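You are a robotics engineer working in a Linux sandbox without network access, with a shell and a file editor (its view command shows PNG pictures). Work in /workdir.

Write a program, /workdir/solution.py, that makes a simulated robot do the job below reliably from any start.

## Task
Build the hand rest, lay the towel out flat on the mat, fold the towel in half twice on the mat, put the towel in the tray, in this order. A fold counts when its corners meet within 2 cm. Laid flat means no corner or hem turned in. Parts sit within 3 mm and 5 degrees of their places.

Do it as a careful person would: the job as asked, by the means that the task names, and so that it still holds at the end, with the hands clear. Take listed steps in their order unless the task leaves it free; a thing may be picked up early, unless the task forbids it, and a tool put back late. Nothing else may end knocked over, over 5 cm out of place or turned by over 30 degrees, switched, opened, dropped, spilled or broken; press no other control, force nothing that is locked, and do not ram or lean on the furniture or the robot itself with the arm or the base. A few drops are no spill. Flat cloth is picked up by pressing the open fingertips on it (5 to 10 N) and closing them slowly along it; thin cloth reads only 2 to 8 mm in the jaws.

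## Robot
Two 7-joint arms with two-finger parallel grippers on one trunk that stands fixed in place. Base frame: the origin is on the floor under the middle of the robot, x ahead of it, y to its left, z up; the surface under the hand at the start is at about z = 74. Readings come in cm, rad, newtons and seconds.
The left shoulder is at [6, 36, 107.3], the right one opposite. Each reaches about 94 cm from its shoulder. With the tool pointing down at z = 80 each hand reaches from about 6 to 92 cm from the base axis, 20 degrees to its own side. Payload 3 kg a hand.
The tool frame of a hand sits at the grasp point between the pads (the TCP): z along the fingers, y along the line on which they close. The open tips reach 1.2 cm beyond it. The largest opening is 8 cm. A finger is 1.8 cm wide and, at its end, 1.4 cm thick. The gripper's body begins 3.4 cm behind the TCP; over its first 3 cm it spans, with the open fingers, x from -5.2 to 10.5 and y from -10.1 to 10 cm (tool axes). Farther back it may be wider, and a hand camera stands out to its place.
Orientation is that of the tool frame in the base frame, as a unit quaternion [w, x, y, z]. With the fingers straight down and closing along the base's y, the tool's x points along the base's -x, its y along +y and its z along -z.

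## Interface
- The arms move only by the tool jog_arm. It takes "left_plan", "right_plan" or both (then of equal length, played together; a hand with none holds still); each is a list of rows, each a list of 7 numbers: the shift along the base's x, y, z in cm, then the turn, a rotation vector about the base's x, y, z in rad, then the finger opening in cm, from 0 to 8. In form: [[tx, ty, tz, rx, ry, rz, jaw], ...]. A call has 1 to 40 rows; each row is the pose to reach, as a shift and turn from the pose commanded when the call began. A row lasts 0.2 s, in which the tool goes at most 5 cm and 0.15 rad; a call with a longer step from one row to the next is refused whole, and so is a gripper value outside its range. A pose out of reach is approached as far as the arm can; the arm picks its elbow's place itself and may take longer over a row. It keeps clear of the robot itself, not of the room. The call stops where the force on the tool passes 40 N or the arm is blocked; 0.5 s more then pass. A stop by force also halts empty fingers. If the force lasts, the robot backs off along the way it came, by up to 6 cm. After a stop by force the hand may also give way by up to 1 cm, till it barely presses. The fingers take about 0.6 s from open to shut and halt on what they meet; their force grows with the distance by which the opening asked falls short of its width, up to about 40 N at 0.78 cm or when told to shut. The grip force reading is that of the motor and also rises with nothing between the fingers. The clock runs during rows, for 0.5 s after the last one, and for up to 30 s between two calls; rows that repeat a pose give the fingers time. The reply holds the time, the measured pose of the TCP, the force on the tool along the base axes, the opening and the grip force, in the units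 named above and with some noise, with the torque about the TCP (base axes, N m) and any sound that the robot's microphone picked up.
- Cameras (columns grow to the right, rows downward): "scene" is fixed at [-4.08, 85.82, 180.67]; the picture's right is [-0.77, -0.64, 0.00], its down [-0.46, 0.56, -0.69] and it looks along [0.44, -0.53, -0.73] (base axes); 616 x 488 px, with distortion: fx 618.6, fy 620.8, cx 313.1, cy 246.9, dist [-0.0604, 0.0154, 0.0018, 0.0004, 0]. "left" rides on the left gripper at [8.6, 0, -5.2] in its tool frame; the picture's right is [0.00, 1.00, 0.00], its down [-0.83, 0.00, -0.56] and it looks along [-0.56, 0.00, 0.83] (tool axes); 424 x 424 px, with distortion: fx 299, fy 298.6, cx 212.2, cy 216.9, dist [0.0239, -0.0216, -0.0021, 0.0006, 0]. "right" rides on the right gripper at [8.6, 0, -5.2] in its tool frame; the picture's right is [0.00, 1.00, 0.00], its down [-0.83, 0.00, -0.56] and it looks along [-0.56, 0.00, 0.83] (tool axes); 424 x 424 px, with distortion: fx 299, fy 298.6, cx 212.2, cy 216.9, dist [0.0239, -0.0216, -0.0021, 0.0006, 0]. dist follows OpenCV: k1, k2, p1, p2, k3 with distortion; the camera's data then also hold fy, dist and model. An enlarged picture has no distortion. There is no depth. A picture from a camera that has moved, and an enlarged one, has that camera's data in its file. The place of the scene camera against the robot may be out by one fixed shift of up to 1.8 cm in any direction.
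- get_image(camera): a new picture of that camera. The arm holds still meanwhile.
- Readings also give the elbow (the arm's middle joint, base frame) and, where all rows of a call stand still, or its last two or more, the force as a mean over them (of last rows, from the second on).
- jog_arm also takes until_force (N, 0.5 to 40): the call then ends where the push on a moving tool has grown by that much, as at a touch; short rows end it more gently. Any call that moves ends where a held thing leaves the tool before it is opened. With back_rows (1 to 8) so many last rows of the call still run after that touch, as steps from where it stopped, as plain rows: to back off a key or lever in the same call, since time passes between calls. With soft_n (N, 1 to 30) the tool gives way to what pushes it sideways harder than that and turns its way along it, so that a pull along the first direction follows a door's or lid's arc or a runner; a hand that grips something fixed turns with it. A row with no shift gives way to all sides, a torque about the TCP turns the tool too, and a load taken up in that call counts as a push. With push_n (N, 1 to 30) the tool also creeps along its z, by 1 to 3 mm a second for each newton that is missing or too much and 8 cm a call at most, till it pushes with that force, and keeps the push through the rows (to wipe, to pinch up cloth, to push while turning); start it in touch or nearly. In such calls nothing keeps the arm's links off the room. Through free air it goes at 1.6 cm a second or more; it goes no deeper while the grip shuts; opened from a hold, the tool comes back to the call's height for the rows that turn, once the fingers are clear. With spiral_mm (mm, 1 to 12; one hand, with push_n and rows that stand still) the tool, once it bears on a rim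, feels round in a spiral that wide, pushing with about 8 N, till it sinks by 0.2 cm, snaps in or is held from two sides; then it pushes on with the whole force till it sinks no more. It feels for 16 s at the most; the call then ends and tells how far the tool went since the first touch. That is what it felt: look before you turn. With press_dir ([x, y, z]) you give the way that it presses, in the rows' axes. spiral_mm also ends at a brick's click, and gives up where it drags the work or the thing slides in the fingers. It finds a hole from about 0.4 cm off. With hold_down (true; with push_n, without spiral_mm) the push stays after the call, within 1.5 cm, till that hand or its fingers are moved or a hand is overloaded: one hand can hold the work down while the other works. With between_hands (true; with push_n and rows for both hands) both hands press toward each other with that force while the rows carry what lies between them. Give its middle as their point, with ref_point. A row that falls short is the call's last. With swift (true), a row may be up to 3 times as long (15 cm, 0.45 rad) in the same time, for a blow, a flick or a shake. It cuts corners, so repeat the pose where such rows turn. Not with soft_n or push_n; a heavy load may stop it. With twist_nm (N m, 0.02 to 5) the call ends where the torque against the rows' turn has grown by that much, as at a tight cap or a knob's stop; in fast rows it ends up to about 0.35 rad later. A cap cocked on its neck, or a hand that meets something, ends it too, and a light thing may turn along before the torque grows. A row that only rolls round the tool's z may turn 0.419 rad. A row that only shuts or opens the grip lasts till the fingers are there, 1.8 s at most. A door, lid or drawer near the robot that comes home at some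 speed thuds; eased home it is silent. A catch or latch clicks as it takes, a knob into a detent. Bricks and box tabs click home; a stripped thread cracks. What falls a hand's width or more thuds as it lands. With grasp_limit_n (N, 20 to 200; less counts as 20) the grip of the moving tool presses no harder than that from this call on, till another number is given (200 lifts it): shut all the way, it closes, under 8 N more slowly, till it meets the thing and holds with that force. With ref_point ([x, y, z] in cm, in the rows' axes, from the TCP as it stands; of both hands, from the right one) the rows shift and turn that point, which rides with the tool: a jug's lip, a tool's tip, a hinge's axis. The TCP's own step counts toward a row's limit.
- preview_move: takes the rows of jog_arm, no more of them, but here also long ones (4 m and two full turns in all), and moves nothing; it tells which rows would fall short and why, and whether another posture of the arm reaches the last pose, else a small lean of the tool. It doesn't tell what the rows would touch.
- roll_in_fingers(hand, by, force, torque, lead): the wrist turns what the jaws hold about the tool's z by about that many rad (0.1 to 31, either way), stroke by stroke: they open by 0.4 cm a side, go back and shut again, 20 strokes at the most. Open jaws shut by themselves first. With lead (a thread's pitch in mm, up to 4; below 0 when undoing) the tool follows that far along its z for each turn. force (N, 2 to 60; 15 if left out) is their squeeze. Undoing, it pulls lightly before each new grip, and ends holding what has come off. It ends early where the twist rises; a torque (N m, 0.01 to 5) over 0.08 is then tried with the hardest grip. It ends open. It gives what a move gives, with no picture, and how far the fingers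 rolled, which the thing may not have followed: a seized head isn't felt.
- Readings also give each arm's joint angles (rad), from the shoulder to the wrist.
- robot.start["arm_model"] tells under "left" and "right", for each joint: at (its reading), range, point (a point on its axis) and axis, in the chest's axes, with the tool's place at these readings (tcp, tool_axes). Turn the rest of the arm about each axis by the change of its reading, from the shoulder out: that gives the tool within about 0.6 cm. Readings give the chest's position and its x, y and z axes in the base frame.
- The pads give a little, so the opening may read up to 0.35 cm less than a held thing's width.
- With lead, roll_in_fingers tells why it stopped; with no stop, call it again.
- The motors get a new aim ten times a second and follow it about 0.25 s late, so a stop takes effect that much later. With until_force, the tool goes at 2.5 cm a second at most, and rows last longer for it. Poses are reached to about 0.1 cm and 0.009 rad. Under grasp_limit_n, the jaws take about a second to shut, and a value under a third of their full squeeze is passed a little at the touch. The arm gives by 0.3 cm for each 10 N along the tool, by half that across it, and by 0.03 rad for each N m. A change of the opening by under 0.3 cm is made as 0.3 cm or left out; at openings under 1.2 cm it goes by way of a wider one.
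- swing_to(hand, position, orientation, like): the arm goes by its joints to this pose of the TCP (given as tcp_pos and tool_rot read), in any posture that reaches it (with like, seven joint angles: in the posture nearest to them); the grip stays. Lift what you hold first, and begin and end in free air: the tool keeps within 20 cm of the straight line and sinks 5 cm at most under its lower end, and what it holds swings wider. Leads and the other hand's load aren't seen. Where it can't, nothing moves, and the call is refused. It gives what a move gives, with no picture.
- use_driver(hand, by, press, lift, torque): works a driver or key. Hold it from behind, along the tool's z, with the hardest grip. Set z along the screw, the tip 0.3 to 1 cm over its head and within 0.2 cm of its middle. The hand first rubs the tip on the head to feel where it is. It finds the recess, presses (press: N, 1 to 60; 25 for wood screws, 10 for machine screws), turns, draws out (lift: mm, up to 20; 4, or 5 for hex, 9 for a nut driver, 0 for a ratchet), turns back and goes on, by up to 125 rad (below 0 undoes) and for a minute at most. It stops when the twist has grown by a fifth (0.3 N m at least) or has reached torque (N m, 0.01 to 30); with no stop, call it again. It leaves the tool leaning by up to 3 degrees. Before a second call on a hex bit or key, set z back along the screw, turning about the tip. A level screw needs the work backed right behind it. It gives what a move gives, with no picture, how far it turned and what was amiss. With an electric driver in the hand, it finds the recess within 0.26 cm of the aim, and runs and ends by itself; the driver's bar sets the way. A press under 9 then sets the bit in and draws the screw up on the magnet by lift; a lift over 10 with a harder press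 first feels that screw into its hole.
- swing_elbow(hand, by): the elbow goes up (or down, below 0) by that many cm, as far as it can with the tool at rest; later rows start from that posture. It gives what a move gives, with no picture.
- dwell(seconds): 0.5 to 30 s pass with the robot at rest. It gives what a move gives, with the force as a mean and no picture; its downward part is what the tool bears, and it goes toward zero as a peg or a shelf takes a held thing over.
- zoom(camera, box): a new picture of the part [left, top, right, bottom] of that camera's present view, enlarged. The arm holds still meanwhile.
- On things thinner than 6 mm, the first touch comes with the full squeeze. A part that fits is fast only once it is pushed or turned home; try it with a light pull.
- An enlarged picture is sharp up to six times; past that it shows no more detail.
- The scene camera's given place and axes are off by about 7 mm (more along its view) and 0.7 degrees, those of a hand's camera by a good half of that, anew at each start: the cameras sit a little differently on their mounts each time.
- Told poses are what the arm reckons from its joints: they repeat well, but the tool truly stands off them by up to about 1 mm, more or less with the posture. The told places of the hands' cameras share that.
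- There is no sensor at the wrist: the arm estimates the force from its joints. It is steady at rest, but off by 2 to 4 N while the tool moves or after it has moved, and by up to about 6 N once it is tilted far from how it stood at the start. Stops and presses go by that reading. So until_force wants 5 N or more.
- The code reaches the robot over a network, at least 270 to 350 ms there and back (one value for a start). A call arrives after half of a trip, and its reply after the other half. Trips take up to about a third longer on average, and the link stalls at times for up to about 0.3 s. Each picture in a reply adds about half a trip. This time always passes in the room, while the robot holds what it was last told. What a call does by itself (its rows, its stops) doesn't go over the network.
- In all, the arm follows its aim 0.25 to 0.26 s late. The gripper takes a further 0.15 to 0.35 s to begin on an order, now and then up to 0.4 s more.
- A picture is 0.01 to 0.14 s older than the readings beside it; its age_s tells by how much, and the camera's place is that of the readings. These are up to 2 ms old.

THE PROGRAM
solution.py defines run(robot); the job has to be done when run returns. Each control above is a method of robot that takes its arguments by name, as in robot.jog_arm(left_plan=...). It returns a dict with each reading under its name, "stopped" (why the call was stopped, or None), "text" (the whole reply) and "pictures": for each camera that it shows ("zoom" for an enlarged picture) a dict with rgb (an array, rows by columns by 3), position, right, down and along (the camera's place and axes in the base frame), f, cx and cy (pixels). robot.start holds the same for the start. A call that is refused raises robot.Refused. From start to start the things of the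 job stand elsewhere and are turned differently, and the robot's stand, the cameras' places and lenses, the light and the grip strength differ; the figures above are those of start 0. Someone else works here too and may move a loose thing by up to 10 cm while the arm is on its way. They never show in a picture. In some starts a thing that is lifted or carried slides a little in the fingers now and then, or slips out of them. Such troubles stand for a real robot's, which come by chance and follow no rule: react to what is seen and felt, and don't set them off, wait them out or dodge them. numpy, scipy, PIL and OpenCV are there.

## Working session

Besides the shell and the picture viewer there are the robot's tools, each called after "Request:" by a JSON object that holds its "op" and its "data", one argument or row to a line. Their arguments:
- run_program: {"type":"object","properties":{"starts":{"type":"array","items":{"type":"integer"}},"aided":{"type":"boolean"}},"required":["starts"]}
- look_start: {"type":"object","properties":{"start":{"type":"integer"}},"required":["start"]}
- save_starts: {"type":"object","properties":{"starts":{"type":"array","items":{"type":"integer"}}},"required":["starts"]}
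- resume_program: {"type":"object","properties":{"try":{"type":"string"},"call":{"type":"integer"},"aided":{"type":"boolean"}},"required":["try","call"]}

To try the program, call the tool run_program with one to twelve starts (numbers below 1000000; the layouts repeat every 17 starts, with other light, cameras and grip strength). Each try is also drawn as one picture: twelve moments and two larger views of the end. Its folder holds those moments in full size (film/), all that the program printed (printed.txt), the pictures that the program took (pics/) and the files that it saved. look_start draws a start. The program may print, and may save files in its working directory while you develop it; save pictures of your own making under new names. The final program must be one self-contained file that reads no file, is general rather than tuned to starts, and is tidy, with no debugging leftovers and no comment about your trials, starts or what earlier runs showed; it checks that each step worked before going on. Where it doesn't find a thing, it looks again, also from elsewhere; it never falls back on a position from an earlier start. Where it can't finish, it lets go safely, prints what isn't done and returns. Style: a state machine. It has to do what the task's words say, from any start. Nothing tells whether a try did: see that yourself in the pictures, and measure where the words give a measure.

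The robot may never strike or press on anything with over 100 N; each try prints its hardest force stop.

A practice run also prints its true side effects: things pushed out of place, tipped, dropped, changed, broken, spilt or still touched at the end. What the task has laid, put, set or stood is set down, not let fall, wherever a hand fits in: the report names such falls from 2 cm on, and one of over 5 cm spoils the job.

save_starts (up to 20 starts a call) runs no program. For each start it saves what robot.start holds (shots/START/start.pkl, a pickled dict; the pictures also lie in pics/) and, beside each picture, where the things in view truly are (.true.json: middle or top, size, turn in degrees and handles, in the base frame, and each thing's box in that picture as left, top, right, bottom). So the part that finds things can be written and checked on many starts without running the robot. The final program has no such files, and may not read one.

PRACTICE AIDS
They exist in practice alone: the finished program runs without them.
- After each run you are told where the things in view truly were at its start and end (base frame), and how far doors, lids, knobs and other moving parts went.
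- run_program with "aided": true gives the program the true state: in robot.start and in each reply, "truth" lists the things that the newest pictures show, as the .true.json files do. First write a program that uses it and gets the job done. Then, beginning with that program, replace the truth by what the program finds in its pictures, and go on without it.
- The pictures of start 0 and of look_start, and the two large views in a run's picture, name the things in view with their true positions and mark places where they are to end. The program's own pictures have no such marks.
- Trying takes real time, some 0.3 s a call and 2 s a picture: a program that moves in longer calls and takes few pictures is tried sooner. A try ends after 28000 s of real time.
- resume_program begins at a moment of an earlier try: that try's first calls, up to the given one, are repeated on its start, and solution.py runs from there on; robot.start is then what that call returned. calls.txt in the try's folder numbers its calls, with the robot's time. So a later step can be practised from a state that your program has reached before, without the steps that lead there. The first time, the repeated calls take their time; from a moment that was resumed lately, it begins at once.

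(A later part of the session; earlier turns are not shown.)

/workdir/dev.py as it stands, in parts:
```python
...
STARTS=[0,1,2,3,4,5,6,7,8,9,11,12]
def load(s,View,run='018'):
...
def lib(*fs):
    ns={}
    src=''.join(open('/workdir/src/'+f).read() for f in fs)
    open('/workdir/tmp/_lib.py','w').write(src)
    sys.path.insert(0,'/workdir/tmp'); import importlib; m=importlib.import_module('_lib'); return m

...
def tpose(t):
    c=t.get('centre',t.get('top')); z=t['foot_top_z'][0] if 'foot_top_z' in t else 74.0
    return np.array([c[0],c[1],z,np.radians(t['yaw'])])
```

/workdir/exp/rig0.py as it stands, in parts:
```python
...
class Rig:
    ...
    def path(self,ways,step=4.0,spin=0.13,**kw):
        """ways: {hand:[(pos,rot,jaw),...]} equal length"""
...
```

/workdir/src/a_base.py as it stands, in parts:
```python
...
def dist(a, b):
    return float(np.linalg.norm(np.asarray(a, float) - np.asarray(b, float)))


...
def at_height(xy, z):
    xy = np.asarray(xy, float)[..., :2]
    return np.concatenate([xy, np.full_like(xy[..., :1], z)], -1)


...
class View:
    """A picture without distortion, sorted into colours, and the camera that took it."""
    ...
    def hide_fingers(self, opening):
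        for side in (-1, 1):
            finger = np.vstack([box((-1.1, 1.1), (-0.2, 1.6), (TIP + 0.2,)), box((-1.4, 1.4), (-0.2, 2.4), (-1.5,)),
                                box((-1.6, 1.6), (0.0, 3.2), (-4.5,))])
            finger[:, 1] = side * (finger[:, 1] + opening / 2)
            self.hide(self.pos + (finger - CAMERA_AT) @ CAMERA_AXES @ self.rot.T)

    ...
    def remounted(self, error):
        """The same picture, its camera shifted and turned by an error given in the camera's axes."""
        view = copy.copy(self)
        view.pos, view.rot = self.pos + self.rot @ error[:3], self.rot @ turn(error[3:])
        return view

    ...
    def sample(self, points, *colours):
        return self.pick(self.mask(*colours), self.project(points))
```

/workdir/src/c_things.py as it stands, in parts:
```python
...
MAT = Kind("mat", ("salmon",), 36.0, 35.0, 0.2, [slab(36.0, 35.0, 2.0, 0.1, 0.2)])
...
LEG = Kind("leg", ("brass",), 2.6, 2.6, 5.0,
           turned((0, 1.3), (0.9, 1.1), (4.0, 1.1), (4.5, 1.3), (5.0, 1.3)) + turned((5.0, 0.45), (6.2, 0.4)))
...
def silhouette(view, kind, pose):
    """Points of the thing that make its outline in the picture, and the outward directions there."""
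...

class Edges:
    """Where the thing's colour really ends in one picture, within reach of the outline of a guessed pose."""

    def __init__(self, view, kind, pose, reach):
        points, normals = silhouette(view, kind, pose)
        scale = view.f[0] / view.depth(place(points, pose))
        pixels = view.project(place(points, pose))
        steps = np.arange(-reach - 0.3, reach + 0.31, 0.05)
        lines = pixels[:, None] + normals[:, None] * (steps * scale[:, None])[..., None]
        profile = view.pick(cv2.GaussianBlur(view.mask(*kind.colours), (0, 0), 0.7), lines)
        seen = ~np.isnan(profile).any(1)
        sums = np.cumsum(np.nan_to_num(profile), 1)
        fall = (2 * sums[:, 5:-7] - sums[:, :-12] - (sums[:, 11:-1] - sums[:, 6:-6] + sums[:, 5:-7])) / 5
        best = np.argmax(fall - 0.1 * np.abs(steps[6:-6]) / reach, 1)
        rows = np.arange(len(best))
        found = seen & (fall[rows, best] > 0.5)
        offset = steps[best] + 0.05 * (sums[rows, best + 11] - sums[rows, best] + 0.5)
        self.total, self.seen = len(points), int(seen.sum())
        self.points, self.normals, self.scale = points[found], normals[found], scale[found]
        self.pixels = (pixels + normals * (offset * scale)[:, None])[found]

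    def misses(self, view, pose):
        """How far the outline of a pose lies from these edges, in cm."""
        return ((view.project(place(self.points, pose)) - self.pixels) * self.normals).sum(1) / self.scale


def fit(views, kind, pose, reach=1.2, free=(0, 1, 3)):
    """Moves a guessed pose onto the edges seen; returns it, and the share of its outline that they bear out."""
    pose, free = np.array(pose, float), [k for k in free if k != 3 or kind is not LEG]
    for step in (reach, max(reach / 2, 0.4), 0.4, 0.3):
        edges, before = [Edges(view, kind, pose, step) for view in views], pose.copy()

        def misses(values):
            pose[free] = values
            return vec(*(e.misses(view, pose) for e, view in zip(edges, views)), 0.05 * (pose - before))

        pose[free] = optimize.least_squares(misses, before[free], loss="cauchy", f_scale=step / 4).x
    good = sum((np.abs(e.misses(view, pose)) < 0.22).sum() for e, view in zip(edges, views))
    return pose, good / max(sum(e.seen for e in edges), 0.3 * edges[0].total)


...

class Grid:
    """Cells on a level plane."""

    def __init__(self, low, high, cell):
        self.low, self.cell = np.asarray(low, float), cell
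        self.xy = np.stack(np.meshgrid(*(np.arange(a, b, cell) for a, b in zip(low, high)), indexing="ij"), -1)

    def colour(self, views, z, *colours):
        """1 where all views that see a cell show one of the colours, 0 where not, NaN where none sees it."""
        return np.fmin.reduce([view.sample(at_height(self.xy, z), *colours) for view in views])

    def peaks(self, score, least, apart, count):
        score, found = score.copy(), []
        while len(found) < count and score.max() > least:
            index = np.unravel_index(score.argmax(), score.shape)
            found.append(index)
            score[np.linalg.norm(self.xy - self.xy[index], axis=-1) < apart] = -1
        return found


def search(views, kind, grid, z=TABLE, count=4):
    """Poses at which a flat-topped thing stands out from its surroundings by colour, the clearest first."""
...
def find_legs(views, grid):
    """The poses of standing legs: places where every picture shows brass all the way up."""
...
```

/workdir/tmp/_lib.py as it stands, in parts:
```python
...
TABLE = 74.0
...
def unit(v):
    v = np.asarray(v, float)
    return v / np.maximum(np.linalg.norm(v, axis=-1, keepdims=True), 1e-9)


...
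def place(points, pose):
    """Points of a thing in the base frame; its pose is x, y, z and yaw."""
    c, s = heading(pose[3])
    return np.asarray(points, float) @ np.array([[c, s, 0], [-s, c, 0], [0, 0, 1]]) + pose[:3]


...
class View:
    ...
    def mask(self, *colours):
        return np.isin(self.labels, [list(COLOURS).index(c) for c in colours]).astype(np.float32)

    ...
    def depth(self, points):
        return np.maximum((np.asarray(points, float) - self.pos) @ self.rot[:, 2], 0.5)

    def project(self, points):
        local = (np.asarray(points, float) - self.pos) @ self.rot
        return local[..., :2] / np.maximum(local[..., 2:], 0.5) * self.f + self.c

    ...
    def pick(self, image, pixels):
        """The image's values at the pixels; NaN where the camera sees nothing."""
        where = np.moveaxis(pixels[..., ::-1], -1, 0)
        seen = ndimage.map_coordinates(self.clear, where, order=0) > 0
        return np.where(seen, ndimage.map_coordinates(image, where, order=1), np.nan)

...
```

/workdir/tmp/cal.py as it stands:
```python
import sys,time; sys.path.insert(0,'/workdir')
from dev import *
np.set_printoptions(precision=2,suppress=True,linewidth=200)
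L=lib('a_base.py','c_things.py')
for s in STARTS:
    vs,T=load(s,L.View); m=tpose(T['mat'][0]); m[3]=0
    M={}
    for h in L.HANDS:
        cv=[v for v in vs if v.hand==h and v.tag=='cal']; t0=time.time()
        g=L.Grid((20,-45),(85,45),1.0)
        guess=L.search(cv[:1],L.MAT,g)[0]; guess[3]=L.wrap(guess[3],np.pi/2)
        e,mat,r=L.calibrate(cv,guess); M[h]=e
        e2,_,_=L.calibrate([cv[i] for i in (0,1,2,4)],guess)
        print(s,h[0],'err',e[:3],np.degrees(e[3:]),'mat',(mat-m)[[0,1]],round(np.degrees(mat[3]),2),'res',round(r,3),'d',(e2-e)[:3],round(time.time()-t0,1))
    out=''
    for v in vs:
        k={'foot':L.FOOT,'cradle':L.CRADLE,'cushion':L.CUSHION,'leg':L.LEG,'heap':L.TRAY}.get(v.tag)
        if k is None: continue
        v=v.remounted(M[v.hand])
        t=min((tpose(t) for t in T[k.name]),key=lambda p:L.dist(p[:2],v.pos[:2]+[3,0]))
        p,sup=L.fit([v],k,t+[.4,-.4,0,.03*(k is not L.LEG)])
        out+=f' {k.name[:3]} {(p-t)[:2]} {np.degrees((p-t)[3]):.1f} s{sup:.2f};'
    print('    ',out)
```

View /workdir/tmp/a.png

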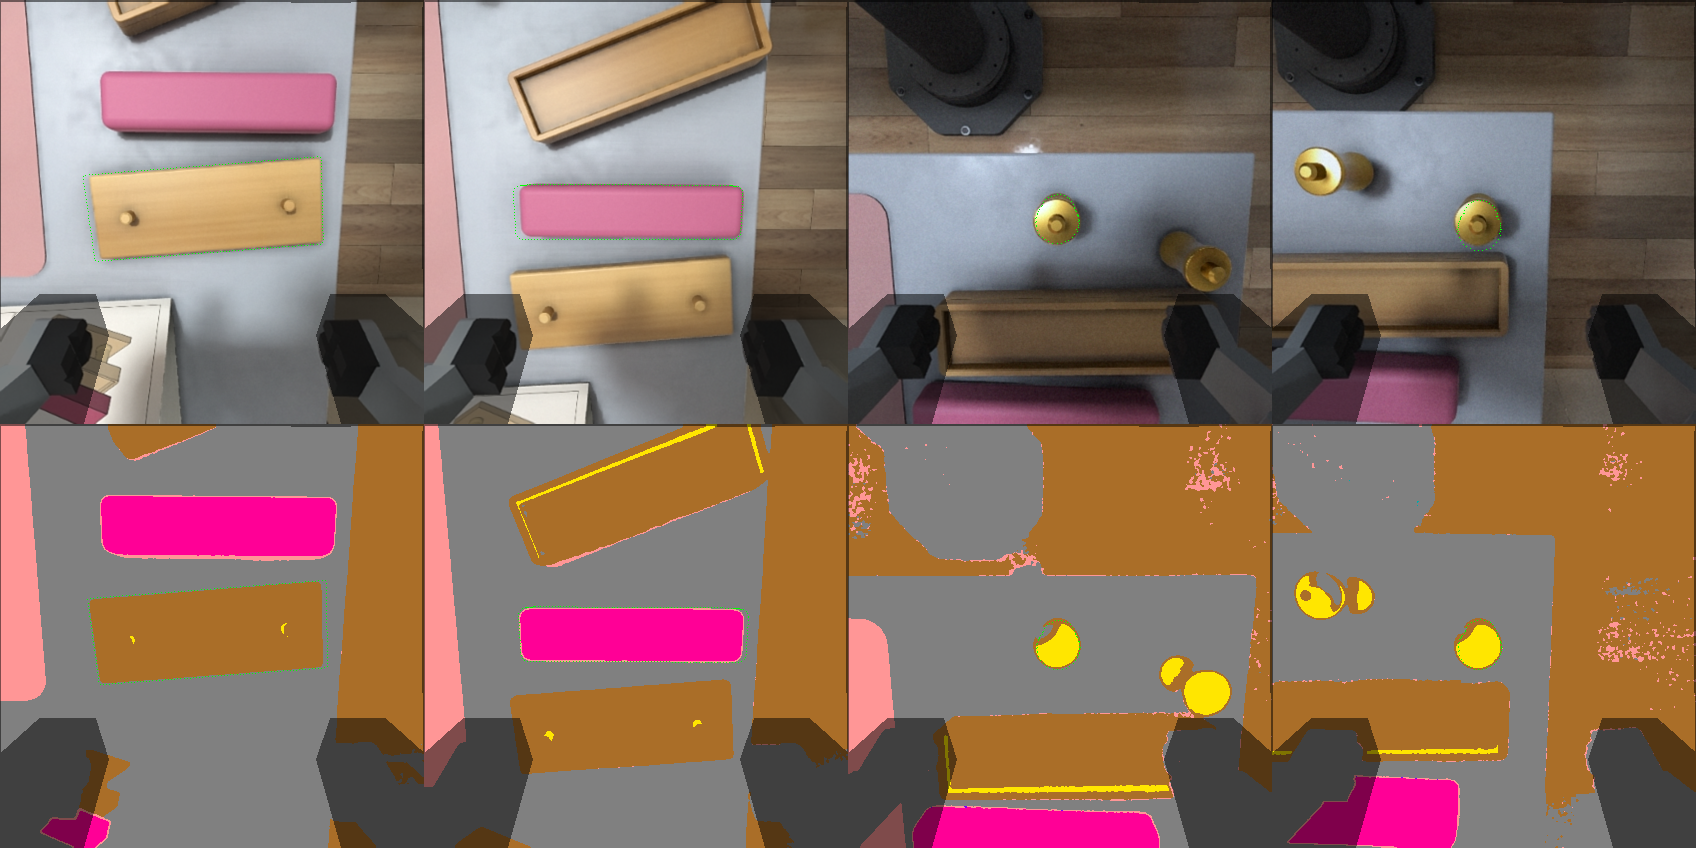

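```bash
cd /workdir; python3 - <<'EOF'
import json,glob,collections,pickle
for s in range(17):
    seen={}
    for f in glob.glob(f'shots/{s}/pics/*.true.json'):
        d=json.load(open(f)); d=d if isinstance(d,list) else d.get('things',d)
        for t in d:
            if 'size' in t: seen[t['name'].split()[-1]+('T' if 'top' in t else '')]=t['size']
    print(s,{k:seen[k] for k in sorted(seen)})
EOF
cat runs/018_start2/pics/034_left.json; cat runs/018_start2/pics/000_left.json
```

```text
0 {'cradle': [20.0, 5.6, 2.6], 'cushion': [18.6, 4.4, 3.0], 'foot': [20.0, 7.5, 2.8], 'leg': [2.7, 2.6, 6.2], 'matT': [35.0, 36.0], 'tray': [20.5, 20.5, 2.2], 'trayT': [19.9, 19.9]}
1 {'cradle': [20.0, 5.6, 2.6], 'cushion': [18.6, 4.4, 3.0], 'foot': [20.0, 7.5, 2.8], 'leaflet': [42.0, 19.3, 26.5], 'leg': [2.7, 2.6, 6.2], 'matT': [35.0, 36.0], 'tray': [20.5, 20.5, 2.2], 'trayT': [19.9, 19.9]}
2 {'cradle': [20.0, 5.6, 2.6], 'cushion': [18.6, 4.4, 3.0], 'foot': [20.0, 7.5, 2.8], 'leaflet': [42.0, 19.3, 26.5], 'leg': [2.7, 2.6, 6.2], 'matT': [35.0, 36.0], 'tray': [20.5, 20.5, 2.2], 'trayT': [19.9, 19.9]}
3 {'cradle': [20.0, 5.6, 2.6], 'cushion': [18.6, 4.4, 3.0], 'foot': [20.0, 7.5, 2.8], 'leg': [2.7, 2.6, 6.2], 'matT': [35.0, 36.0], 'tray': [20.5, 20.5, 2.2], 'trayT': [19.9, 19.9]}
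4 {'cradle': [20.0, 5.6, 2.6], 'cushion': [18.6, 4.4, 3.0], 'foot': [20.0, 7.5, 2.8], 'leg': [2.7, 2.6, 6.2], 'matT': [35.0, 36.0], 'tray': [20.5, 20.5, 2.2], 'trayT': [19.9, 19.9]}
5 {'cradle': [20.0, 5.6, 2.6], 'cushion': [18.6, 4.4, 3.0], 'foot': [20.0, 7.5, 2.8], 'leaflet': [42.0, 19.3, 26.5], 'leg': [2.7, 2.6, 6.2], 'matT': [35.0, 36.0], 'tray': [20.5, 20.5, 2.2], 'trayT': [19.9, 19.9]}
6 {'cradle': [20.0, 5.6, 2.6], 'cushion': [18.6, 4.4, 3.0], 'foot': [20.0, 7.5, 2.8], 'leaflet': [42.0, 19.3, 26.5], 'leg': [2.7, 2.6, 6.2], 'matT': [35.0, 36.0], 'tray': [20.5, 20.5, 2.2], 'trayT': [19.9, 19.9]}
7 {'cradle': [20.0, 5.6, 2.6], 'cushion': [18.6, 4.4, 3.0], 'foot': [20.0, 7.5, 2.8], 'leaflet': [42.0, 19.3, 26.5], 'leg': [2.7, 2.6, 6.2], 'matT': [35.0, 36.0], 'tray': [20.5, 20.5, 2.2], 'trayT': [19.9, 19.9]}
8 {'cradle': [20.0, 5.6, 2.6], 'cushion': [18.6, 4.4, 3.0], 'foot': [20.0, 7.5, 2.8], 'leaflet': [42.0, 19.3, 26.5], 'leg': [2.7, 2.6, 6.2], 'matT': [35.0, 36.0], 'tray': [20.5, 20.5, 2.2], 'trayT': [19.9, 19.9]}
9 {'cradle': [20.0, 5.6, 2.6], 'cushion': [18.6, 4.4, 3.0], 'foot': [20.0, 7.5, 2.8], 'leaflet': [42.0, 19.3, 26.5], 'leg': [2.7, 2.6, 6.2], 'matT': [35.0, 36.0], 'tray': [20.5, 20.5, 2.2]}
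10 {'cradle': [20.0, 5.6, 2.6], 'cushion': [18.6, 4.4, 3.0], 'foot': [20.0, 7.5, 2.8], 'leg': [2.7, 2.6, 6.2], 'matT': [35.0, 36.0], 'tray': [20.5, 20.5, 2.2], 'trayT': [19.9, 19.9]}
11 {'cradle': [20.0, 5.6, 2.6], 'cushion': [18.6, 4.4, 3.0], 'foot': [20.0, 7.5, 2.8], 'leg': [2.7, 2.6, 6.2], 'matT': [35.0, 36.0], 'tray': [20.5, 20.5, 2.2], 'trayT': [19.9, 19.9]}
12 {'cradle': [20.0, 5.6, 2.6], 'cushion': [18.6, 4.4, 3.0], 'foot': [20.0, 7.5, 2.8], 'leg': [2.7, 2.6, 6.2], 'matT': [35.0, 36.0], 'tray': [20.5, 20.5, 2.2], 'trayT': [19.9, 19.9]}
13 {'cradle': [20.0, 5.6, 2.6], 'cushion': [18.6, 4.4, 3.0], 'foot': [20.0, 7.5, 2.8], 'leg': [2.7, 2.6, 6.2], 'matT': [35.0, 36.0], 'tray': [20.5, 20.5, 2.2], 'trayT': [19.9, 19.9]}
14 {'cradle': [20.0, 5.6, 2.6], 'cushion': [18.6, 4.4, 3.0], 'foot': [20.0, 7.5, 2.8], 'leg': [2.7, 2.6, 6.2], 'matT': [35.0, 36.0], 'tray': [20.5, 20.5, 2.2], 'trayT': [19.9, 19.9]}
15 {'cradle': [20.0, 5.6, 2.6], 'cushion': [18.6, 4.4, 3.0], 'foot': [20.0, 7.5, 2.8], 'leg': [2.7, 2.6, 6.2], 'matT': [35.0, 36.0], 'tray': [20.5, 20.5, 2.2], 'trayT': [19.9, 19.9]}
16 {'cradle': [20.0, 5.6, 2.6], 'cushion': [18.6, 4.4, 3.0], 'foot': [20.0, 7.5, 2.8], 'leaflet': [42.0, 19.3, 26.5], 'leg': [2.7, 2.6, 6.2], 'matT': [35.0, 36.0], 'tray': [20.5, 20.5, 2.2], 'trayT': [19.9, 19.9]}
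{"position": [56.88, 24.98, 101.03], "right": [-0.0028, 1.0, 0.007], "down": [0.9885, 0.0017, 0.1513], "along": [0.1513, 0.0073, -0.9885], "f": 299.0, "cx": 212.2, "cy": 216.9, "fy": 298.6, "dist": [0.0239, -0.0216, -0.0021, 0.0006, 0], "model": "radial", "age_s": 0.051}{"position": [41.47, 20.39, 111.11], "right": [0.0005, 1.0, 0.0032], "down": [0.8262, -0.0021, 0.5634], "along": [0.5634, 0.0024, -0.8262], "f": 299.0, "cx": 212.2, "cy": 216.9, "fy": 298.6, "dist": [0.0239, -0.0216, -0.0021, 0.0006, 0], "model": "radial", "age_s": 0.043}
```

```bash
cd /workdir; cat > tmp/cal2.py <<'EOF'
import sys,time,copy; sys.path.insert(0,'/workdir')
from dev import *
from scipy import optimize
np.set_printoptions(precision=2,suppress=True,linewidth=200)
L=lib('a_base.py','c_things.py')
vec=L.vec
def cal(views,mat,free):
    values=vec(np.zeros(6),mat[[0,1,3]],0,0,0,0,0) # bias, dz, fscale, sx, sy
    def vw(view,v):
        w=view.remounted(v[:6]); w.f=view.f*(1+v[11]); return w
    for reach in (2.0,1.0,0.5,0.4):
        pose=vec(values[6:8],74+values[10],values[8])
        edges=[L.Edges(vw(view,values),L.MAT,pose,reach) for view in views]
        def misses(x):
            v=values.copy(); v[free]=x
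            tried=vec(v[6:8],74+v[10],v[8]); out=[]
            for e,view in zip(edges,views):
                e2=copy.copy(e); e2.points=e.points*[1+v[12]/36,1+v[13]/35,1]
                out.append(e2.misses(vw(view,v),tried)+v[9]/e.scale)
            return vec(*out,v[:3]*0.3,v[3:6]*15,v[9]*0.1)
        r=optimize.least_squares(misses,values[free],loss='cauchy',f_scale=reach/5); values[free]=r.x
    return values,np.sqrt(np.mean(np.minimum(r.fun**2,.04)))
for s in STARTS:
    vs,T=load(s,L.View); m=tpose(T['mat'][0]); m[3]=0
    for h in L.HANDS:
        cv=[v for v in vs if v.hand==h and v.tag=='cal']
        o=f'{s} {h[0]}'
        for name,free in (('base',list(range(10))),('dz',list(range(11))),('f',list(range(10))+[11]),('size',list(range(10))+[12,13])):
            v,r=cal(cv,m,free); x=v[free[9:]].copy()
            if name=='f': x[1]*=100
            o+=f' | {name} {x} {r:.3f}'
        print(o)
EOF
python3 tmp/cal2.py
```

```text
0 l | base [0.18] 0.043 | dz [ 0.32 -0.09] 0.044 | f [ 0.89 -1.08] 0.039 | size [0.12 0.3  0.26] 0.039
0 r | base [0.07] 0.041 | dz [-0.19  0.12] 0.041 | f [ 0.66 -0.79] 0.039 | size [0.17 0.24 0.17] 0.040
1 l | base [0.05] 0.039 | dz [-0.06  0.07] 0.039 | f [ 0.4  -0.54] 0.038 | size [0.01 0.13 0.09] 0.038
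1 r | base [0.57] 0.056 | dz [ 0.68 -0.07] 0.056 | f [ 0.98 -0.58] 0.056 | size [0.67 0.17 0.11] 0.054
2 l | base [-1.46] 0.062 | dz [-1.49  0.02] 0.062 | f [-0.29 -2.08] 0.047 | size [-2.04  0.53  0.45] 0.049
2 r | base [-0.59] 0.048 | dz [-0.44 -0.06] 0.048 | f [ 0.09 -1.02] 0.045 | size [-0.77  0.28  0.23] 0.045
3 l | base [0.09] 0.035 | dz [0.07 0.01] 0.035 | f [ 0.55 -0.7 ] 0.033 | size [0.02 0.14 0.12] 0.034
3 r | base [0.18] 0.033 | dz [ 0.21 -0.02] 0.033 | f [ 0.44 -0.38] 0.033 | size [0.15 0.07 0.06] 0.033
4 l | base [-0.78] 0.044 | dz [-1.27  0.15] 0.042 | f [-0.14 -0.73] 0.042 | size [-0.76  0.17  0.15] 0.043
4 r | base [0.27] 0.051 | dz [0.03 0.1 ] 0.051 | f [ 1.19 -1.49] 0.042 | size [0.05 0.46 0.42] 0.045
5 l | base [-0.25] 0.044 | dz [-0.25  0.  ] 0.044 | f [ 0.41 -1.12] 0.041 | size [-0.42  0.3   0.25] 0.042
5 r | base [-0.14] 0.045 | dz [-0.39  0.14] 0.043 | f [ 0.3  -0.79] 0.043 | size [-0.23  0.15  0.11] 0.044
6 l | base [-0.63] 0.042 | dz [-0.9   0.14] 0.041 | f [ 0.01 -0.93] 0.038 | size [-0.65  0.15  0.12] 0.040
6 r | base [-0.69] 0.044 | dz [-0.34 -0.15] 0.042 | f [-0.05 -0.96] 0.040 | size [-0.82  0.23  0.19] 0.040
7 l | base [0.14] 0.043 | dz [0.07 0.03] 0.042 | f [ 0.59 -0.8 ] 0.040 | size [0.05 0.21 0.14] 0.037
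7 r | base [-0.43] 0.040 | dz [-0.24 -0.08] 0.040 | f [ 0.31 -1.04] 0.036 | size [-0.54  0.23  0.2 ] 0.037
8 l | base [-0.06] 0.046 | dz [-0.06 -0.  ] 0.046 | f [ 0.06 -0.19] 0.046 | size [-0.08  0.08  0.03] 0.044
8 r | base [-0.21] 0.049 | dz [-0.23  0.01] 0.049 | f [ 0.35 -0.75] 0.046 | size [-0.2   0.17  0.12] 0.046
9 l | base [-0.16] 0.057 | dz [ 0.08 -0.1 ] 0.057 | f [ 0.16 -0.49] 0.056 | size [-0.26  0.19  0.14] 0.056
9 r | base [-0.39] 0.051 | dz [-0.33 -0.03] 0.051 | f [-0.06 -0.49] 0.051 | size [-0.35  0.11  0.05] 0.049
11 l | base [-0.21] 0.048 | dz [-0.87  0.21] 0.047 | f [ 0.67 -1.16] 0.044 | size [-0.06  0.43  0.37] 0.044
11 r | base [0.22] 0.055 | dz [ 0.35 -0.07] 0.055 | f [ 1.2  -1.64] 0.046 | size [0.03 0.46 0.43] 0.051
12 l | base [-0.07] 0.054 | dz [-0.08  0.  ] 0.054 | f [ 0.26 -0.58] 0.053 | size [-0.16  0.2   0.12] 0.050
12 r | base [0.05] 0.055 | dz [ 0.27 -0.11] 0.055 | f [ 0.36 -0.41] 0.055 | size [0.16 0.16 0.06] 0.051
```

```bash
cd /workdir; python3 - <<'EOF'
p='src/c_things.py'; s=open(p).read()
a=s.index('class Edges:'); b=s.index('class Grid:')
new='''class Edges:
    """Where the thing's colour really ends in one picture, within reach of the outline of a guessed pose."""

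    def __init__(self, view, kind, pose, reach):
        points, normals = silhouette(view, kind, pose)
        scale = view.f[0] / view.depth(place(points, pose))
        pixels = view.project(place(points, pose))
        steps = np.arange(-reach - 0.3, reach + 0.31, 0.05)
        lines = pixels[:, None] + normals[:, None] * (steps * scale[:, None])[..., None]
        profile = view.pick(view.mask(*kind.colours), lines)
        seen = ~np.isnan(profile).any(1)
        fall = ndimage.correlate1d(np.nan_to_num(profile), [1, 1, 1, 1, 1, 0, 0, 0, -1, -1, -1, -1, -1])[:, 6:-6] / 5
        best = np.argmax(fall - 0.1 * np.abs(steps[6:-6]) / reach, 1)
        found = seen & (fall[np.arange(len(best)), best] > 0.5)
        pixels = pixels + normals * (steps[6:-6][best] * scale)[:, None]
        self.total, self.seen = len(points), int(seen.sum())
        self.points, self.normals, self.scale = points[found], normals[found], scale[found]
        self.pixels = self.sharpen(view, pixels[found])

    def sharpen(self, view, pixels):
        """Moves rough edge pixels to where half of the colour is the thing's, whatever the shade outside."""
        span = np.maximum(6.0, 0.25 * self.scale)[:, None]
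        lines = pixels[:, None] + self.normals[:, None] * (np.linspace(-1, 1, 25) * span)[..., None]
        rgb = np.stack([ndimage.map_coordinates(np.float32(c), lines.T[::-1], order=1, mode="nearest").T
                        for c in cv2.split(view.rgb)], -1)
        inner, outer = rgb[:, :5].mean(1), unit(rgb[:, -5:].mean(1))
        own = inner - outer * (inner * outer).sum(1, keepdims=True)
        share = (rgb * own[:, None]).sum(2) / np.maximum((own * own).sum(1, keepdims=True), 1e-3)
        return pixels + self.normals * span * (2 * np.clip(2 * share - 0.5, 0, 1).mean(1, keepdims=True) - 1)

    def misses(self, view, pose):
        """How far the outline of a pose lies from these edges, in cm."""
        return ((view.project(place(self.points, pose)) - self.pixels) * self.normals).sum(1) / self.scale


def fit(views, kind, pose, reach=1.2, free=(0, 1, 3)):
    """Moves a guessed pose onto the edges seen; returns it, and the share of its outline that they bear out."""
    values, free = vec(pose, 0.0), [k for k in free if k != 3 or kind is not LEG] + [4]
    for step in (reach, max(reach / 2, 0.5), 0.5, 0.4):
        edges, before = [Edges(view, kind, values[:4], step) for view in views], values.copy()

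        def misses(tried):
            values[free] = tried
            return vec(*(e.misses(view, values[:4]) + values[4] for e, view in zip(edges, views)),
                       0.05 * (values - before), np.full(8, values[4]))

        values[free] = optimize.least_squares(misses, before[free], loss="cauchy", f_scale=step / 3).x
    good = sum((np.abs(e.misses(view, values[:4])) < 0.25).sum() for e, view in zip(edges, views))
    return values[:4], good / max(sum(e.seen for e in edges), 0.3 * edges[0].total)


def calibrate(views, mat):
    """The error of a camera's mount and the mat's pose, from pictures of the mat from several sides."""
    values = vec(np.zeros(6), mat[[0, 1, 3]], 0.0)
    for reach in (2.0, 1.0, 0.5, 0.5):
        pose = vec(values[6:8], TABLE, values[8])
        edges = [Edges(view.remounted(values[:6]), MAT, pose, reach) for view in views]

        def misses(v):
            tried = vec(v[6:8], TABLE, v[8])
            return vec(*(e.misses(view.remounted(v[:6]), tried) + v[9] / e.scale for e, view in zip(edges, views)),
                       v[:3] * 0.2, v[3:6] * 10, v[9] * 0.1)

        result = optimize.least_squares(misses, values, loss="cauchy", f_scale=reach / 5)
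        values = result.x
    return values[:6], vec(values[6:8], TABLE, values[8]), float(np.median(np.abs(result.fun)))


'''
open(p,'w').write(s[:a]+new+s[b:])
EOF
python3 tmp/cal2.py | cut -c1-130; python3 tmp/cal.py
```

```text
0 l | base [-0.06] 0.020 | dz [-0.07  0.01] 0.020 | f [ 0.2  -0.44] 0.018 | size [-0.08  0.08  0.06] 0.019
0 r | base [0.15] 0.027 | dz [-0.1   0.11] 0.025 | f [ 0.2  -0.07] 0.027 | size [ 0.18 -0.03 -0.05] 0.026
1 l | base [0.23] 0.020 | dz [0.09 0.07] 0.019 | f [0.22 0.02] 0.020 | size [ 0.29 -0.04 -0.06] 0.020
1 r | base [0.33] 0.028 | dz [ 0.36 -0.01] 0.028 | f [0.28 0.06] 0.028 | size [ 0.34 -0.06 -0.07] 0.027
2 l | base [-0.99] 0.039 | dz [-1.04  0.02] 0.039 | f [-0.08 -1.49] 0.025 | size [-1.27  0.36  0.32] 0.030
2 r | base [-0.17] 0.023 | dz [-0.29  0.06] 0.023 | f [ 0.1  -0.43] 0.022 | size [-0.24  0.04  0.06] 0.023
3 l | base [0.22] 0.021 | dz [0.05 0.08] 0.020 | f [ 0.34 -0.17] 0.020 | size [ 0.23 -0.01 -0.02] 0.021
3 r | base [0.03] 0.017 | dz [-0.03  0.03] 0.016 | f [-0.12  0.23] 0.016 | size [ 0.08 -0.09 -0.08] 0.016
4 l | base [-0.43] 0.025 | dz [-0.5   0.03] 0.024 | f [-0.25 -0.22] 0.024 | size [-0.43  0.    0.  ] 0.025
4 r | base [-0.19] 0.027 | dz [-0.49  0.13] 0.026 | f [ 0.36 -0.76] 0.022 | size [-0.23  0.16  0.16] 0.025
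5 l | base [0.19] 0.028 | dz [0.02 0.08] 0.027 | f [ 0.45 -0.41] 0.028 | size [0.16 0.09 0.08] 0.028
5 r | base [0.04] 0.037 | dz [-0.19  0.12] 0.034 | f [ 0.17 -0.19] 0.036 | size [ 0.04 -0.02 -0.01] 0.036
6 l | base [-0.32] 0.019 | dz [-0.47  0.07] 0.019 | f [ 0.   -0.49] 0.017 | size [-0.33  0.05  0.04] 0.019
6 r | base [-0.34] 0.019 | dz [-0.4   0.02] 0.019 | f [-0.03 -0.49] 0.017 | size [-0.38  0.05  0.05] 0.019
7 l | base [-0.1] 0.018 | dz [-0.05 -0.03] 0.018 | f [ 0.02 -0.22] 0.018 | size [-0.14  0.07  0.05] 0.018
7 r | base [-0.29] 0.019 | dz [-0.37  0.04] 0.019 | f [ 0.1  -0.56] 0.017 | size [-0.33  0.04  0.05] 0.019
8 l | base [0.23] 0.021 | dz [ 0.24 -0.  ] 0.021 | f [-0.04  0.41] 0.019 | size [ 0.29 -0.07 -0.08] 0.020
8 r | base [0.09] 0.024 | dz [-0.12  0.07] 0.023 | f [ 0.33 -0.32] 0.024 | size [0.11 0.04 0.02] 0.025
9 l | base [-0.05] 0.047 | dz [-0.06  0.01] 0.047 | f [-0.03 -0.03] 0.047 | size [-0.03  0.01 -0.01] 0.047
9 r | base [0.06] 0.047 | dz [-0.04  0.04] 0.047 | f [-0.02  0.11] 0.047 | size [ 0.12 -0.07 -0.09] 0.045
11 l | base [0.19] 0.028 | dz [-0.3   0.18] 0.025 | f [ 0.57 -0.51] 0.027 | size [0.24 0.18 0.15] 0.027
11 r | base [0.08] 0.032 | dz [0.   0.03] 0.032 | f [ 0.75 -1.12] 0.023 | size [-0.02  0.24  0.24] 0.029
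12 l | base [0.34] 0.023 | dz [0.22 0.06] 0.022 | f [0.13 0.35] 0.022 | size [ 0.42 -0.07 -0.09] 0.021
12 r | base [0.63] 0.033 | dz [ 1.02 -0.12] 0.034 | f [0.33 0.39] 0.032 | size [ 0.63 -0.11 -0.12] 0.032
0 l err [ 0.15 -0.39 -0.67] [-0.49 -0.11  0.08] mat [-0.07  0.06] 0.03 res 0.01 d [-0.02  0.06 -0.06] 0.5
0 r err [0.18 0.15 0.46] [-0.34 -0.1  -0.07] mat [-0.09  0.07] -0.04 res 0.017 d [ 0.01  0.05 -0.03] 0.6
      tra [-0.02  0.08] 0.2 s1.00; foo [-0.11  0.06] -0.3 s1.00; leg [-0.06  0.04] 0.0 s0.73; leg [-0.01  0.05] 0.0 s0.80; cra [-0.11  0.1 ] -0.3 s1.00; cus [-0.08  0.05] -0.3 s1.00;
1 l err [ 0.01  0.12 -0.16] [-0.49 -0.18  0.21] mat [-0.04  0.02] 0.12 res 0.012 d [ 0.01  0.03 -0.01] 0.4
1 r err [-0.14  0.37 -0.4 ] [0.05 0.31 0.16] mat [-0.05  0.06] -0.01 res 0.016 d [-0.05  0.11 -0.01] 0.4
      tra [-0.02  0.03] -0.1 s1.00; foo [-0.18  0.04] 0.2 s1.00; leg [0.1  0.21] 0.0 s0.87; leg [0.01 0.07] 0.0 s0.70; cra [-0.08  0.  ] 0.0 s1.00; cus [-0.06  0.09] 0.4 s1.00;
2 l err [ 0.34 -0.3   0.16] [-0.09 -0.24 -0.28] mat [ 0.06 -0.02] 0.08 res 0.02 d [-0.16  0.05 -0.16] 0.5
2 r err [ 0.08 -0.11  0.26] [ 0.16  0.35 -0.08] mat [-0.02  0.04] 0.21 res 0.014 d [ 0.06 -0.02 -0.03] 0.4
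      tra [0.09 0.03] -0.1 s1.00; foo [-0.02 -0.12] -0.2 s0.94; leg [0.29 0.15] 0.0 s0.64; leg [ 0.02 -0.01] 0.0 s0.57; cra [-0.03  0.06] 0.3 s0.92; cus [ 0.03 -0.12] -0.1 s0.94;
3 l err [-0.29 -0.09 -0.3 ] [-0.05 -0.09  0.03] mat [ 0.04 -0.05] 0.12 res 0.012 d [ 0.02  0.06 -0.02] 0.4
3 r err [0.24 0.27 0.29] [-0.01 -0.07 -0.28] mat [ 0.05 -0.08] -0.1 res 0.01 d [-0.02  0.02  0.  ] 0.4
      tra [-0.06 -0.09] 0.3 s0.86; foo [ 0.02 -0.06] -0.3 s1.00; leg [ 0.11 -0.01] 0.0 s0.80; leg [0.11 0.01] 0.0 s0.84; cra [ 0.08 -0.02] -0.3 s1.00; cus [ 0.07 -0.07] 0.1 s1.00;
4 l err [-0.06 -0.27 -0.12] [-0.03  0.41 -0.26] mat [0.13 0.06] 0.05 res 0.012 d [-0.    0.02 -0.01] 0.4
4 r err [ 0.15 -0.43 -0.01] [-0.24 -0.35  0.21] mat [ 0.07 -0.  ] 0.0 res 0.017 d [ 0.1  -0.02 -0.09] 0.4
      tra [0.1  0.02] -0.1 s1.00; foo [0.08 0.01] 0.5 s1.00; leg [0.12 0.03] 0.0 s0.76; leg [0.21 0.05] 0.0 s0.77; cra [0.07 0.02] -0.2 s1.00; cus [0.09 0.06] 0.3 s1.00;
5 l err [0.1  0.48 0.39] [-0.33 -0.24  0.03] mat [0.14 0.06] 0.07 res 0.012 d [-0.05  0.02 -0.04] 0.5
5 r err [ 0.16 -0.46  0.18] [-0.18  0.26 -0.05] mat [ 0.04 -0.01] 0.15 res 0.011 d [ 0.03 -0.01 -0.02] 0.4
      tra [ 0.05 -0.06] 0.3 s1.00; foo [0.05 0.11] -0.3 s1.00; leg [0.23 0.3 ] 0.0 s0.82; leg [0.27 0.26] 0.0 s0.86; cra [0.15 0.09] -0.2 s1.00; cus [0.11 0.11] 0.3 s1.00;
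6 l err [-0.01  0.09 -0.18] [ 0.05 -0.09 -0.03] mat [-0.02  0.07] 0.01 res 0.012 d [-0.05  0.03 -0.05] 0.4
6 r err [-0.14  0.03  0.15] [ 0.    0.02 -0.18] mat [0.06 0.05] 0.06 res 0.011 d [ 0.05  0.04 -0.06] 0.4
      tra [0.12 0.02] 0.1 s1.00; foo [-0.12  0.08] 0.4 s1.00; leg [0.05 0.22] 0.0 s0.87; leg [-0.05  0.07] 0.0 s0.82; cra [-0.1   0.04] 0.1 s1.00; cus [-0.    0.01] 0.4 s1.00;
7 l err [-0.03 -0.07 -0.95] [ 0.51 -0.22  0.11] mat [0.03 0.06] -0.05 res 0.012 d [-0.04 -0.04 -0.  ] 0.4
7 r err [-0.38 -0.24 -0.03] [ 0.26 -0.23 -0.17] mat [ 0.11 -0.03] -0.01 res 0.012 d [ 0.03  0.08 -0.08] 0.5
      tra [ 0.19 -0.04] 0.3 s1.00; foo [0.01 0.  ] -0.1 s1.00; leg [0.17 0.09] 0.0 s0.68; leg [0.03 0.09] 0.0 s0.81; cra [0.   0.06] -0.3 s1.00; cus [-0.03  0.06] -0.0 s1.00;
8 l err [ 0.02 -0.34  0.2 ] [0.08 0.23 0.28] mat [-0.07  0.19] 0.12 res 0.015 d [ 0.01 -0.08  0.06] 0.4
8 r err [ 0.36  0.04 -0.08] [-0.   -0.26  0.28] mat [ 0.09 -0.01] -0.08 res 0.013 d [ 0.02  0.07 -0.05] 0.4
      tra [ 0.07 -0.  ] -0.4 s1.00; foo [-0.23  0.08] 0.5 s1.00; leg [-0.04  0.14] 0.0 s0.71; leg [-0.07  0.22] 0.0 s0.79; cra [-0.13  0.08] 0.5 s1.00; cus [-0.19  0.08] 0.2 s1.00;
9 l err [ 0.16  0.1  -0.05] [-0.08 -0.09  0.3 ] mat [-0.03 -0.15] -0.01 res 0.016 d [-0.05 -0.1   0.02] 0.5
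9 r err [ 0.21  0.48 -0.52] [ 0.33 -0.02 -0.11] mat [-0.05 -0.05] -0.05 res 0.012 d [-0.    0.01 -0.  ] 0.5
      tra [ 0.03 -0.07] 0.0 s1.00; foo [-0.11 -0.09] 0.4 s1.00; leg [ 0.02 -0.07] 0.0 s0.84; leg [ 0.04 -0.05] 0.0 s0.68; cra [-0.04 -0.13] 0.2 s1.00; cus [-0.04 -0.16] 0.0 s1.00;
11 l err [-0.02  0.23 -0.14] [-0.38 -0.05  0.23] mat [0.11 0.  ] -0.01 res 0.017 d [-0.07 -0.06 -0.05] 0.5
11 r err [-0.19 -0.47 -0.67] [-0.13 -0.41 -0.18] mat [0.05 0.13] 0.26 res 0.02 d [ 0.09  0.1  -0.13] 0.5
      tra [ 0.13 -0.  ] 0.6 s1.00; foo [ 0.01 -0.14] 0.3 s1.00; leg [ 0.14 -0.11] 0.0 s0.89; leg [ 0.11 -0.01] 0.0 s0.72; cra [ 0.04 -0.  ] -0.0 s1.00; cus [ 0.02 -0.02] -0.5 s1.00;
12 l err [ 0.36  0.   -0.49] [-0.02 -0.04 -0.05] mat [-0.11 -0.09] 0.11 res 0.013 d [ 0.01 -0.06  0.05] 0.5
12 r err [-0.35 -0.   -0.21] [ 0.12 -0.05  0.32] mat [-0.1  -0.11] -0.02 res 0.021 d [-0.09  0.11  0.01] 0.5
      tra [-0.31 -0.13] 0.1 s0.94; foo [-0.23 -0.09] 0.2 s1.00; leg [-0.01  0.03] 0.0 s0.74; leg [0.1  0.01] 0.0 s0.88; cra [-0.17 -0.12] -0.2 s1.00; cus [-0.18 -0.06] 0.1 s1.00;
```

```bash
cd /workdir; cat > tmp/srch.py <<'EOF'
import sys,time; sys.path.insert(0,'/workdir')
from dev import *
np.set_printoptions(precision=2,suppress=True,linewidth=200)
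L=lib('a_base.py','c_things.py')
for s in STARTS:
    vs,T=load(s,L.View); m=tpose(T['mat'][0]); m[3]=0
    e,mat,r=L.calibrate([v for v in vs if v.hand=='left' and v.tag=='cal'],m)
    ov=[v.remounted(e) for v in vs if v.tag=='over']+[[v.remounted(e) for v in vs if v.tag=='cal' and v.hand=='left'][0]]
    g=L.Grid(m[:2]+[-24,-15],m[:2]+[32,50],0.4); t0=time.time()
    o=f'{s}'
    for k in (L.FOOT,L.CRADLE,L.CUSHION):
        t=tpose(T[k.name][0]); o+=f' | {k.name}'
        for gs in L.search(ov,k,g):
            p,sup=L.fit(ov,k,gs); o+=f' {L.dist(p[:2],t[:2]):.1f}/{sup:.2f}'
    o+=' | legs'
    for p,sc in L.find_legs(ov,g):
        p2,sup=L.fit(ov,L.LEG,p)
        o+=f" {min(L.dist(p[:2],t['centre'][:2]) for t in T['leg']):.1f},{min(L.dist(p2[:2],t['centre'][:2]) for t in T['leg']):.1f}/{sc:.2f}/{sup:.2f}"
    print(o,round(time.time()-t0,1))
for s in range(17):
    import pickle
    st=pickle.load(open(f'shots/{s}/start.pkl','rb'))
    vs=[L.View(st['pictures'][c]) for c in ('left','right','scene')]
    for v in vs[:2]: v.hide_fingers(8)
    tr=[t for f in glob.glob(f'shots/{s}/pics/*.true.json') for t in json.load(open(f)) if t['name']=='mat'] if 0 else None
    g=L.Grid((20,-45),(85,45),1.0)
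    top=np.fmax.reduce([v.sample(L.at_height(g.xy,74.2),'salmon') for v in vs])
    print(s,st['left_tcp_pos'],st['right_tcp_pos'],g.xy[top>.5].mean(0),(top>.5).sum())
EOF
python3 tmp/srch.py
```

```text
0 | foot 0.1/0.83 22.7/0.25 4.5/0.51 23.1/0.18 | cradle 0.1/0.92 2.9/0.58 2.7/0.64 21.5/0.18 | cushion 0.1/0.93 2.1/0.71 2.0/0.67 6.0/0.55 | legs 0.5,0.1/0.88/0.76 0.6,0.1/0.83/0.77 7.4,7.7/0.39/0.18 7.2,7.1/0.35/0.20 2.7,2.6/0.35/0.09 2.5
1 | foot 0.1/0.85 18.4/0.09 3.9/0.45 58.9/0.43 | cradle 0.2/0.95 2.6/0.62 17.1/0.06 50.2/0.45 | cushion 0.1/0.87 1.8/0.60 2.0/0.57 5.8/0.45 | legs 0.4,0.1/0.80/0.72 0.2,0.1/0.64/0.66 2.8,2.8/0.33/0.14 1.9
2 | foot 0.0/0.81 21.3/0.45 4.3/0.45 57.3/0.02 | cradle 0.1/0.93 20.0/0.13 3.5/0.59 2.3/0.64 | cushion 0.1/0.96 1.2/0.70 2.2/0.62 5.1/0.56 | legs 0.4,0.2/0.83/0.74 0.2,0.1/0.57/0.51 2.8,2.8/0.38/0.13 2.0,0.2/0.34/0.74 1.8
3 | foot 0.1/0.88 21.9/0.00 4.4/0.47 23.9/0.11 | cradle 0.0/0.99 2.3/0.65 21.8/0.17 2.3/0.68 | cushion 0.1/0.90 1.8/0.67 2.3/0.61 5.5/0.56 | legs 0.1,0.1/0.86/0.79 0.4,0.1/0.85/0.77 7.3,7.3/0.56/0.18 9.5,10.3/0.45/0.02 9.4,9.2/0.44/0.16 2.3
4 | foot 0.2/0.79 26.7/0.09 4.1/0.34 4.8/0.36 | cradle 0.1/0.93 3.0/0.59 26.0/0.33 2.9/0.62 | cushion 0.2/0.99 1.9/0.68 3.0/0.64 5.1/0.55 | legs 0.3,0.2/0.83/0.78 0.2,0.1/0.59/0.60 2.1
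5 | foot 0.2/0.82 21.4/0.03 4.0/0.43 22.8/0.04 | cradle 0.1/0.99 3.3/0.65 20.6/0.51 2.5/0.71 | cushion 0.2/0.95 1.8/0.65 1.9/0.68 5.4/0.51 | legs 0.7,0.1/0.82/0.71 0.3,0.1/0.82/0.79 2.4,0.1/0.56/0.79 2.6,2.8/0.32/0.18 1.9,0.1/0.32/0.71 2.4
6 | foot 0.1/0.79 26.8/0.28 4.3/0.46 28.1/0.00 | cradle 0.2/0.98 1.7/0.73 2.7/0.69 25.8/0.05 | cushion 0.0/0.88 2.0/0.63 2.0/0.59 6.0/0.53 | legs 0.8,0.1/0.82/0.76 0.5,0.1/0.78/0.64 1.8
7 | foot 0.1/0.84 19.0/0.03 4.0/0.44 57.3/0.44 | cradle 0.1/0.91 3.0/0.56 17.7/0.01 2.0/0.59 | cushion 0.1/0.96 1.6/0.71 3.1/0.62 5.4/0.58 | legs 0.6,0.1/0.81/0.73 1.6
8 | foot 0.1/0.93 23.2/0.05 3.8/0.45 57.6/0.04 | cradle 0.2/0.93 2.3/0.63 21.7/0.06 2.2/0.67 | cushion 0.2/0.95 1.8/0.72 2.1/0.68 5.8/0.59 | legs 0.9,0.2/0.80/0.70 0.4,0.1/0.59/0.62 1.9
9 | foot 0.1/0.91 30.4/0.29 4.5/0.47 27.4/0.09 | cradle 0.2/0.90 2.6/0.60 2.4/0.57 29.7/0.36 | cushion 0.1/0.95 1.4/0.68 1.7/0.68 5.9/0.49 | legs 0.1,0.2/0.76/0.68 0.5,0.1/0.75/0.55 1.9
11 | foot 0.2/0.95 23.1/0.12 4.3/0.59 4.3/0.51 | cradle 0.0/0.83 22.9/0.10 3.0/0.52 49.2/0.49 | cushion 0.1/0.95 2.2/0.67 2.5/0.64 5.6/0.54 | legs 0.4,0.1/0.70/0.67 1.9
12 | foot 0.1/0.81 20.6/0.10 5.1/0.49 18.0/0.38 | cradle 0.3/0.83 19.4/0.02 50.3/0.45 24.1/0.39 | cushion 0.2/0.96 1.9/0.71 2.5/0.67 5.7/0.56 | legs 0.6,0.3/0.80/0.71 0.7,0.3/0.79/0.69 1.8
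0 [45.42, 32.95, 99.94] [51.59, -12.82, 106.26] [53.44  8.14] 1318
1 [52.81, 20.52, 104.52] [59.58, -27.03, 105.69] [53.76 -0.83] 1404
2 [50.06, 20.43, 105.87] [54.02, -25.49, 101.2] [51.25 -5.86] 1357
3 [51.53, 40.52, 106.79] [58.11, -12.0, 105.11] [53.45  7.25] 1377
4 [51.55, 41.92, 99.6] [48.19, -5.64, 102.4] [52.98  7.49] 1257
5 [54.51, 33.75, 102.07] [67.14, -10.47, 105.9] [54.08 11.12] 1326
6 [51.72, 15.38, 105.09] [53.17, -24.66, 103.97] [ 50.52 -11.43] 1277
7 [50.27, 15.57, 100.49] [51.25, -26.58, 100.6] [53.41 -4.54] 1434
8 [65.72, 22.89, 104.52] [52.19, -27.2, 100.14] [48.07 -6.27] 1394
9 [52.09, 14.38, 104.48] [62.19, -29.03, 98.77] [50.92 -3.66] 1123
10 [44.92, 29.5, 107.88] [48.3, -4.57, 101.94] [53.54  8.28] 1320
11 [48.13, 18.95, 102.64] [51.3, -14.65, 104.84] [53.41 -2.23] 1358
12 [53.48, 32.28, 102.71] [55.89, -15.02, 106.63] [53.3  -2.25] 1395
13 [50.17, 39.42, 104.35] [48.12, -6.15, 101.54] [52.36  7.45] 1363
14 [44.73, 38.84, 102.67] [63.02, -14.53, 105.28] [51.67  7.85] 1402
15 [53.31, 23.64, 102.39] [48.7, -25.56, 103.76] [53.99 -6.69] 1344
16 [49.96, 27.13, 108.26] [50.07, -20.05, 104.07] [54.01 -0.56] 1326
```

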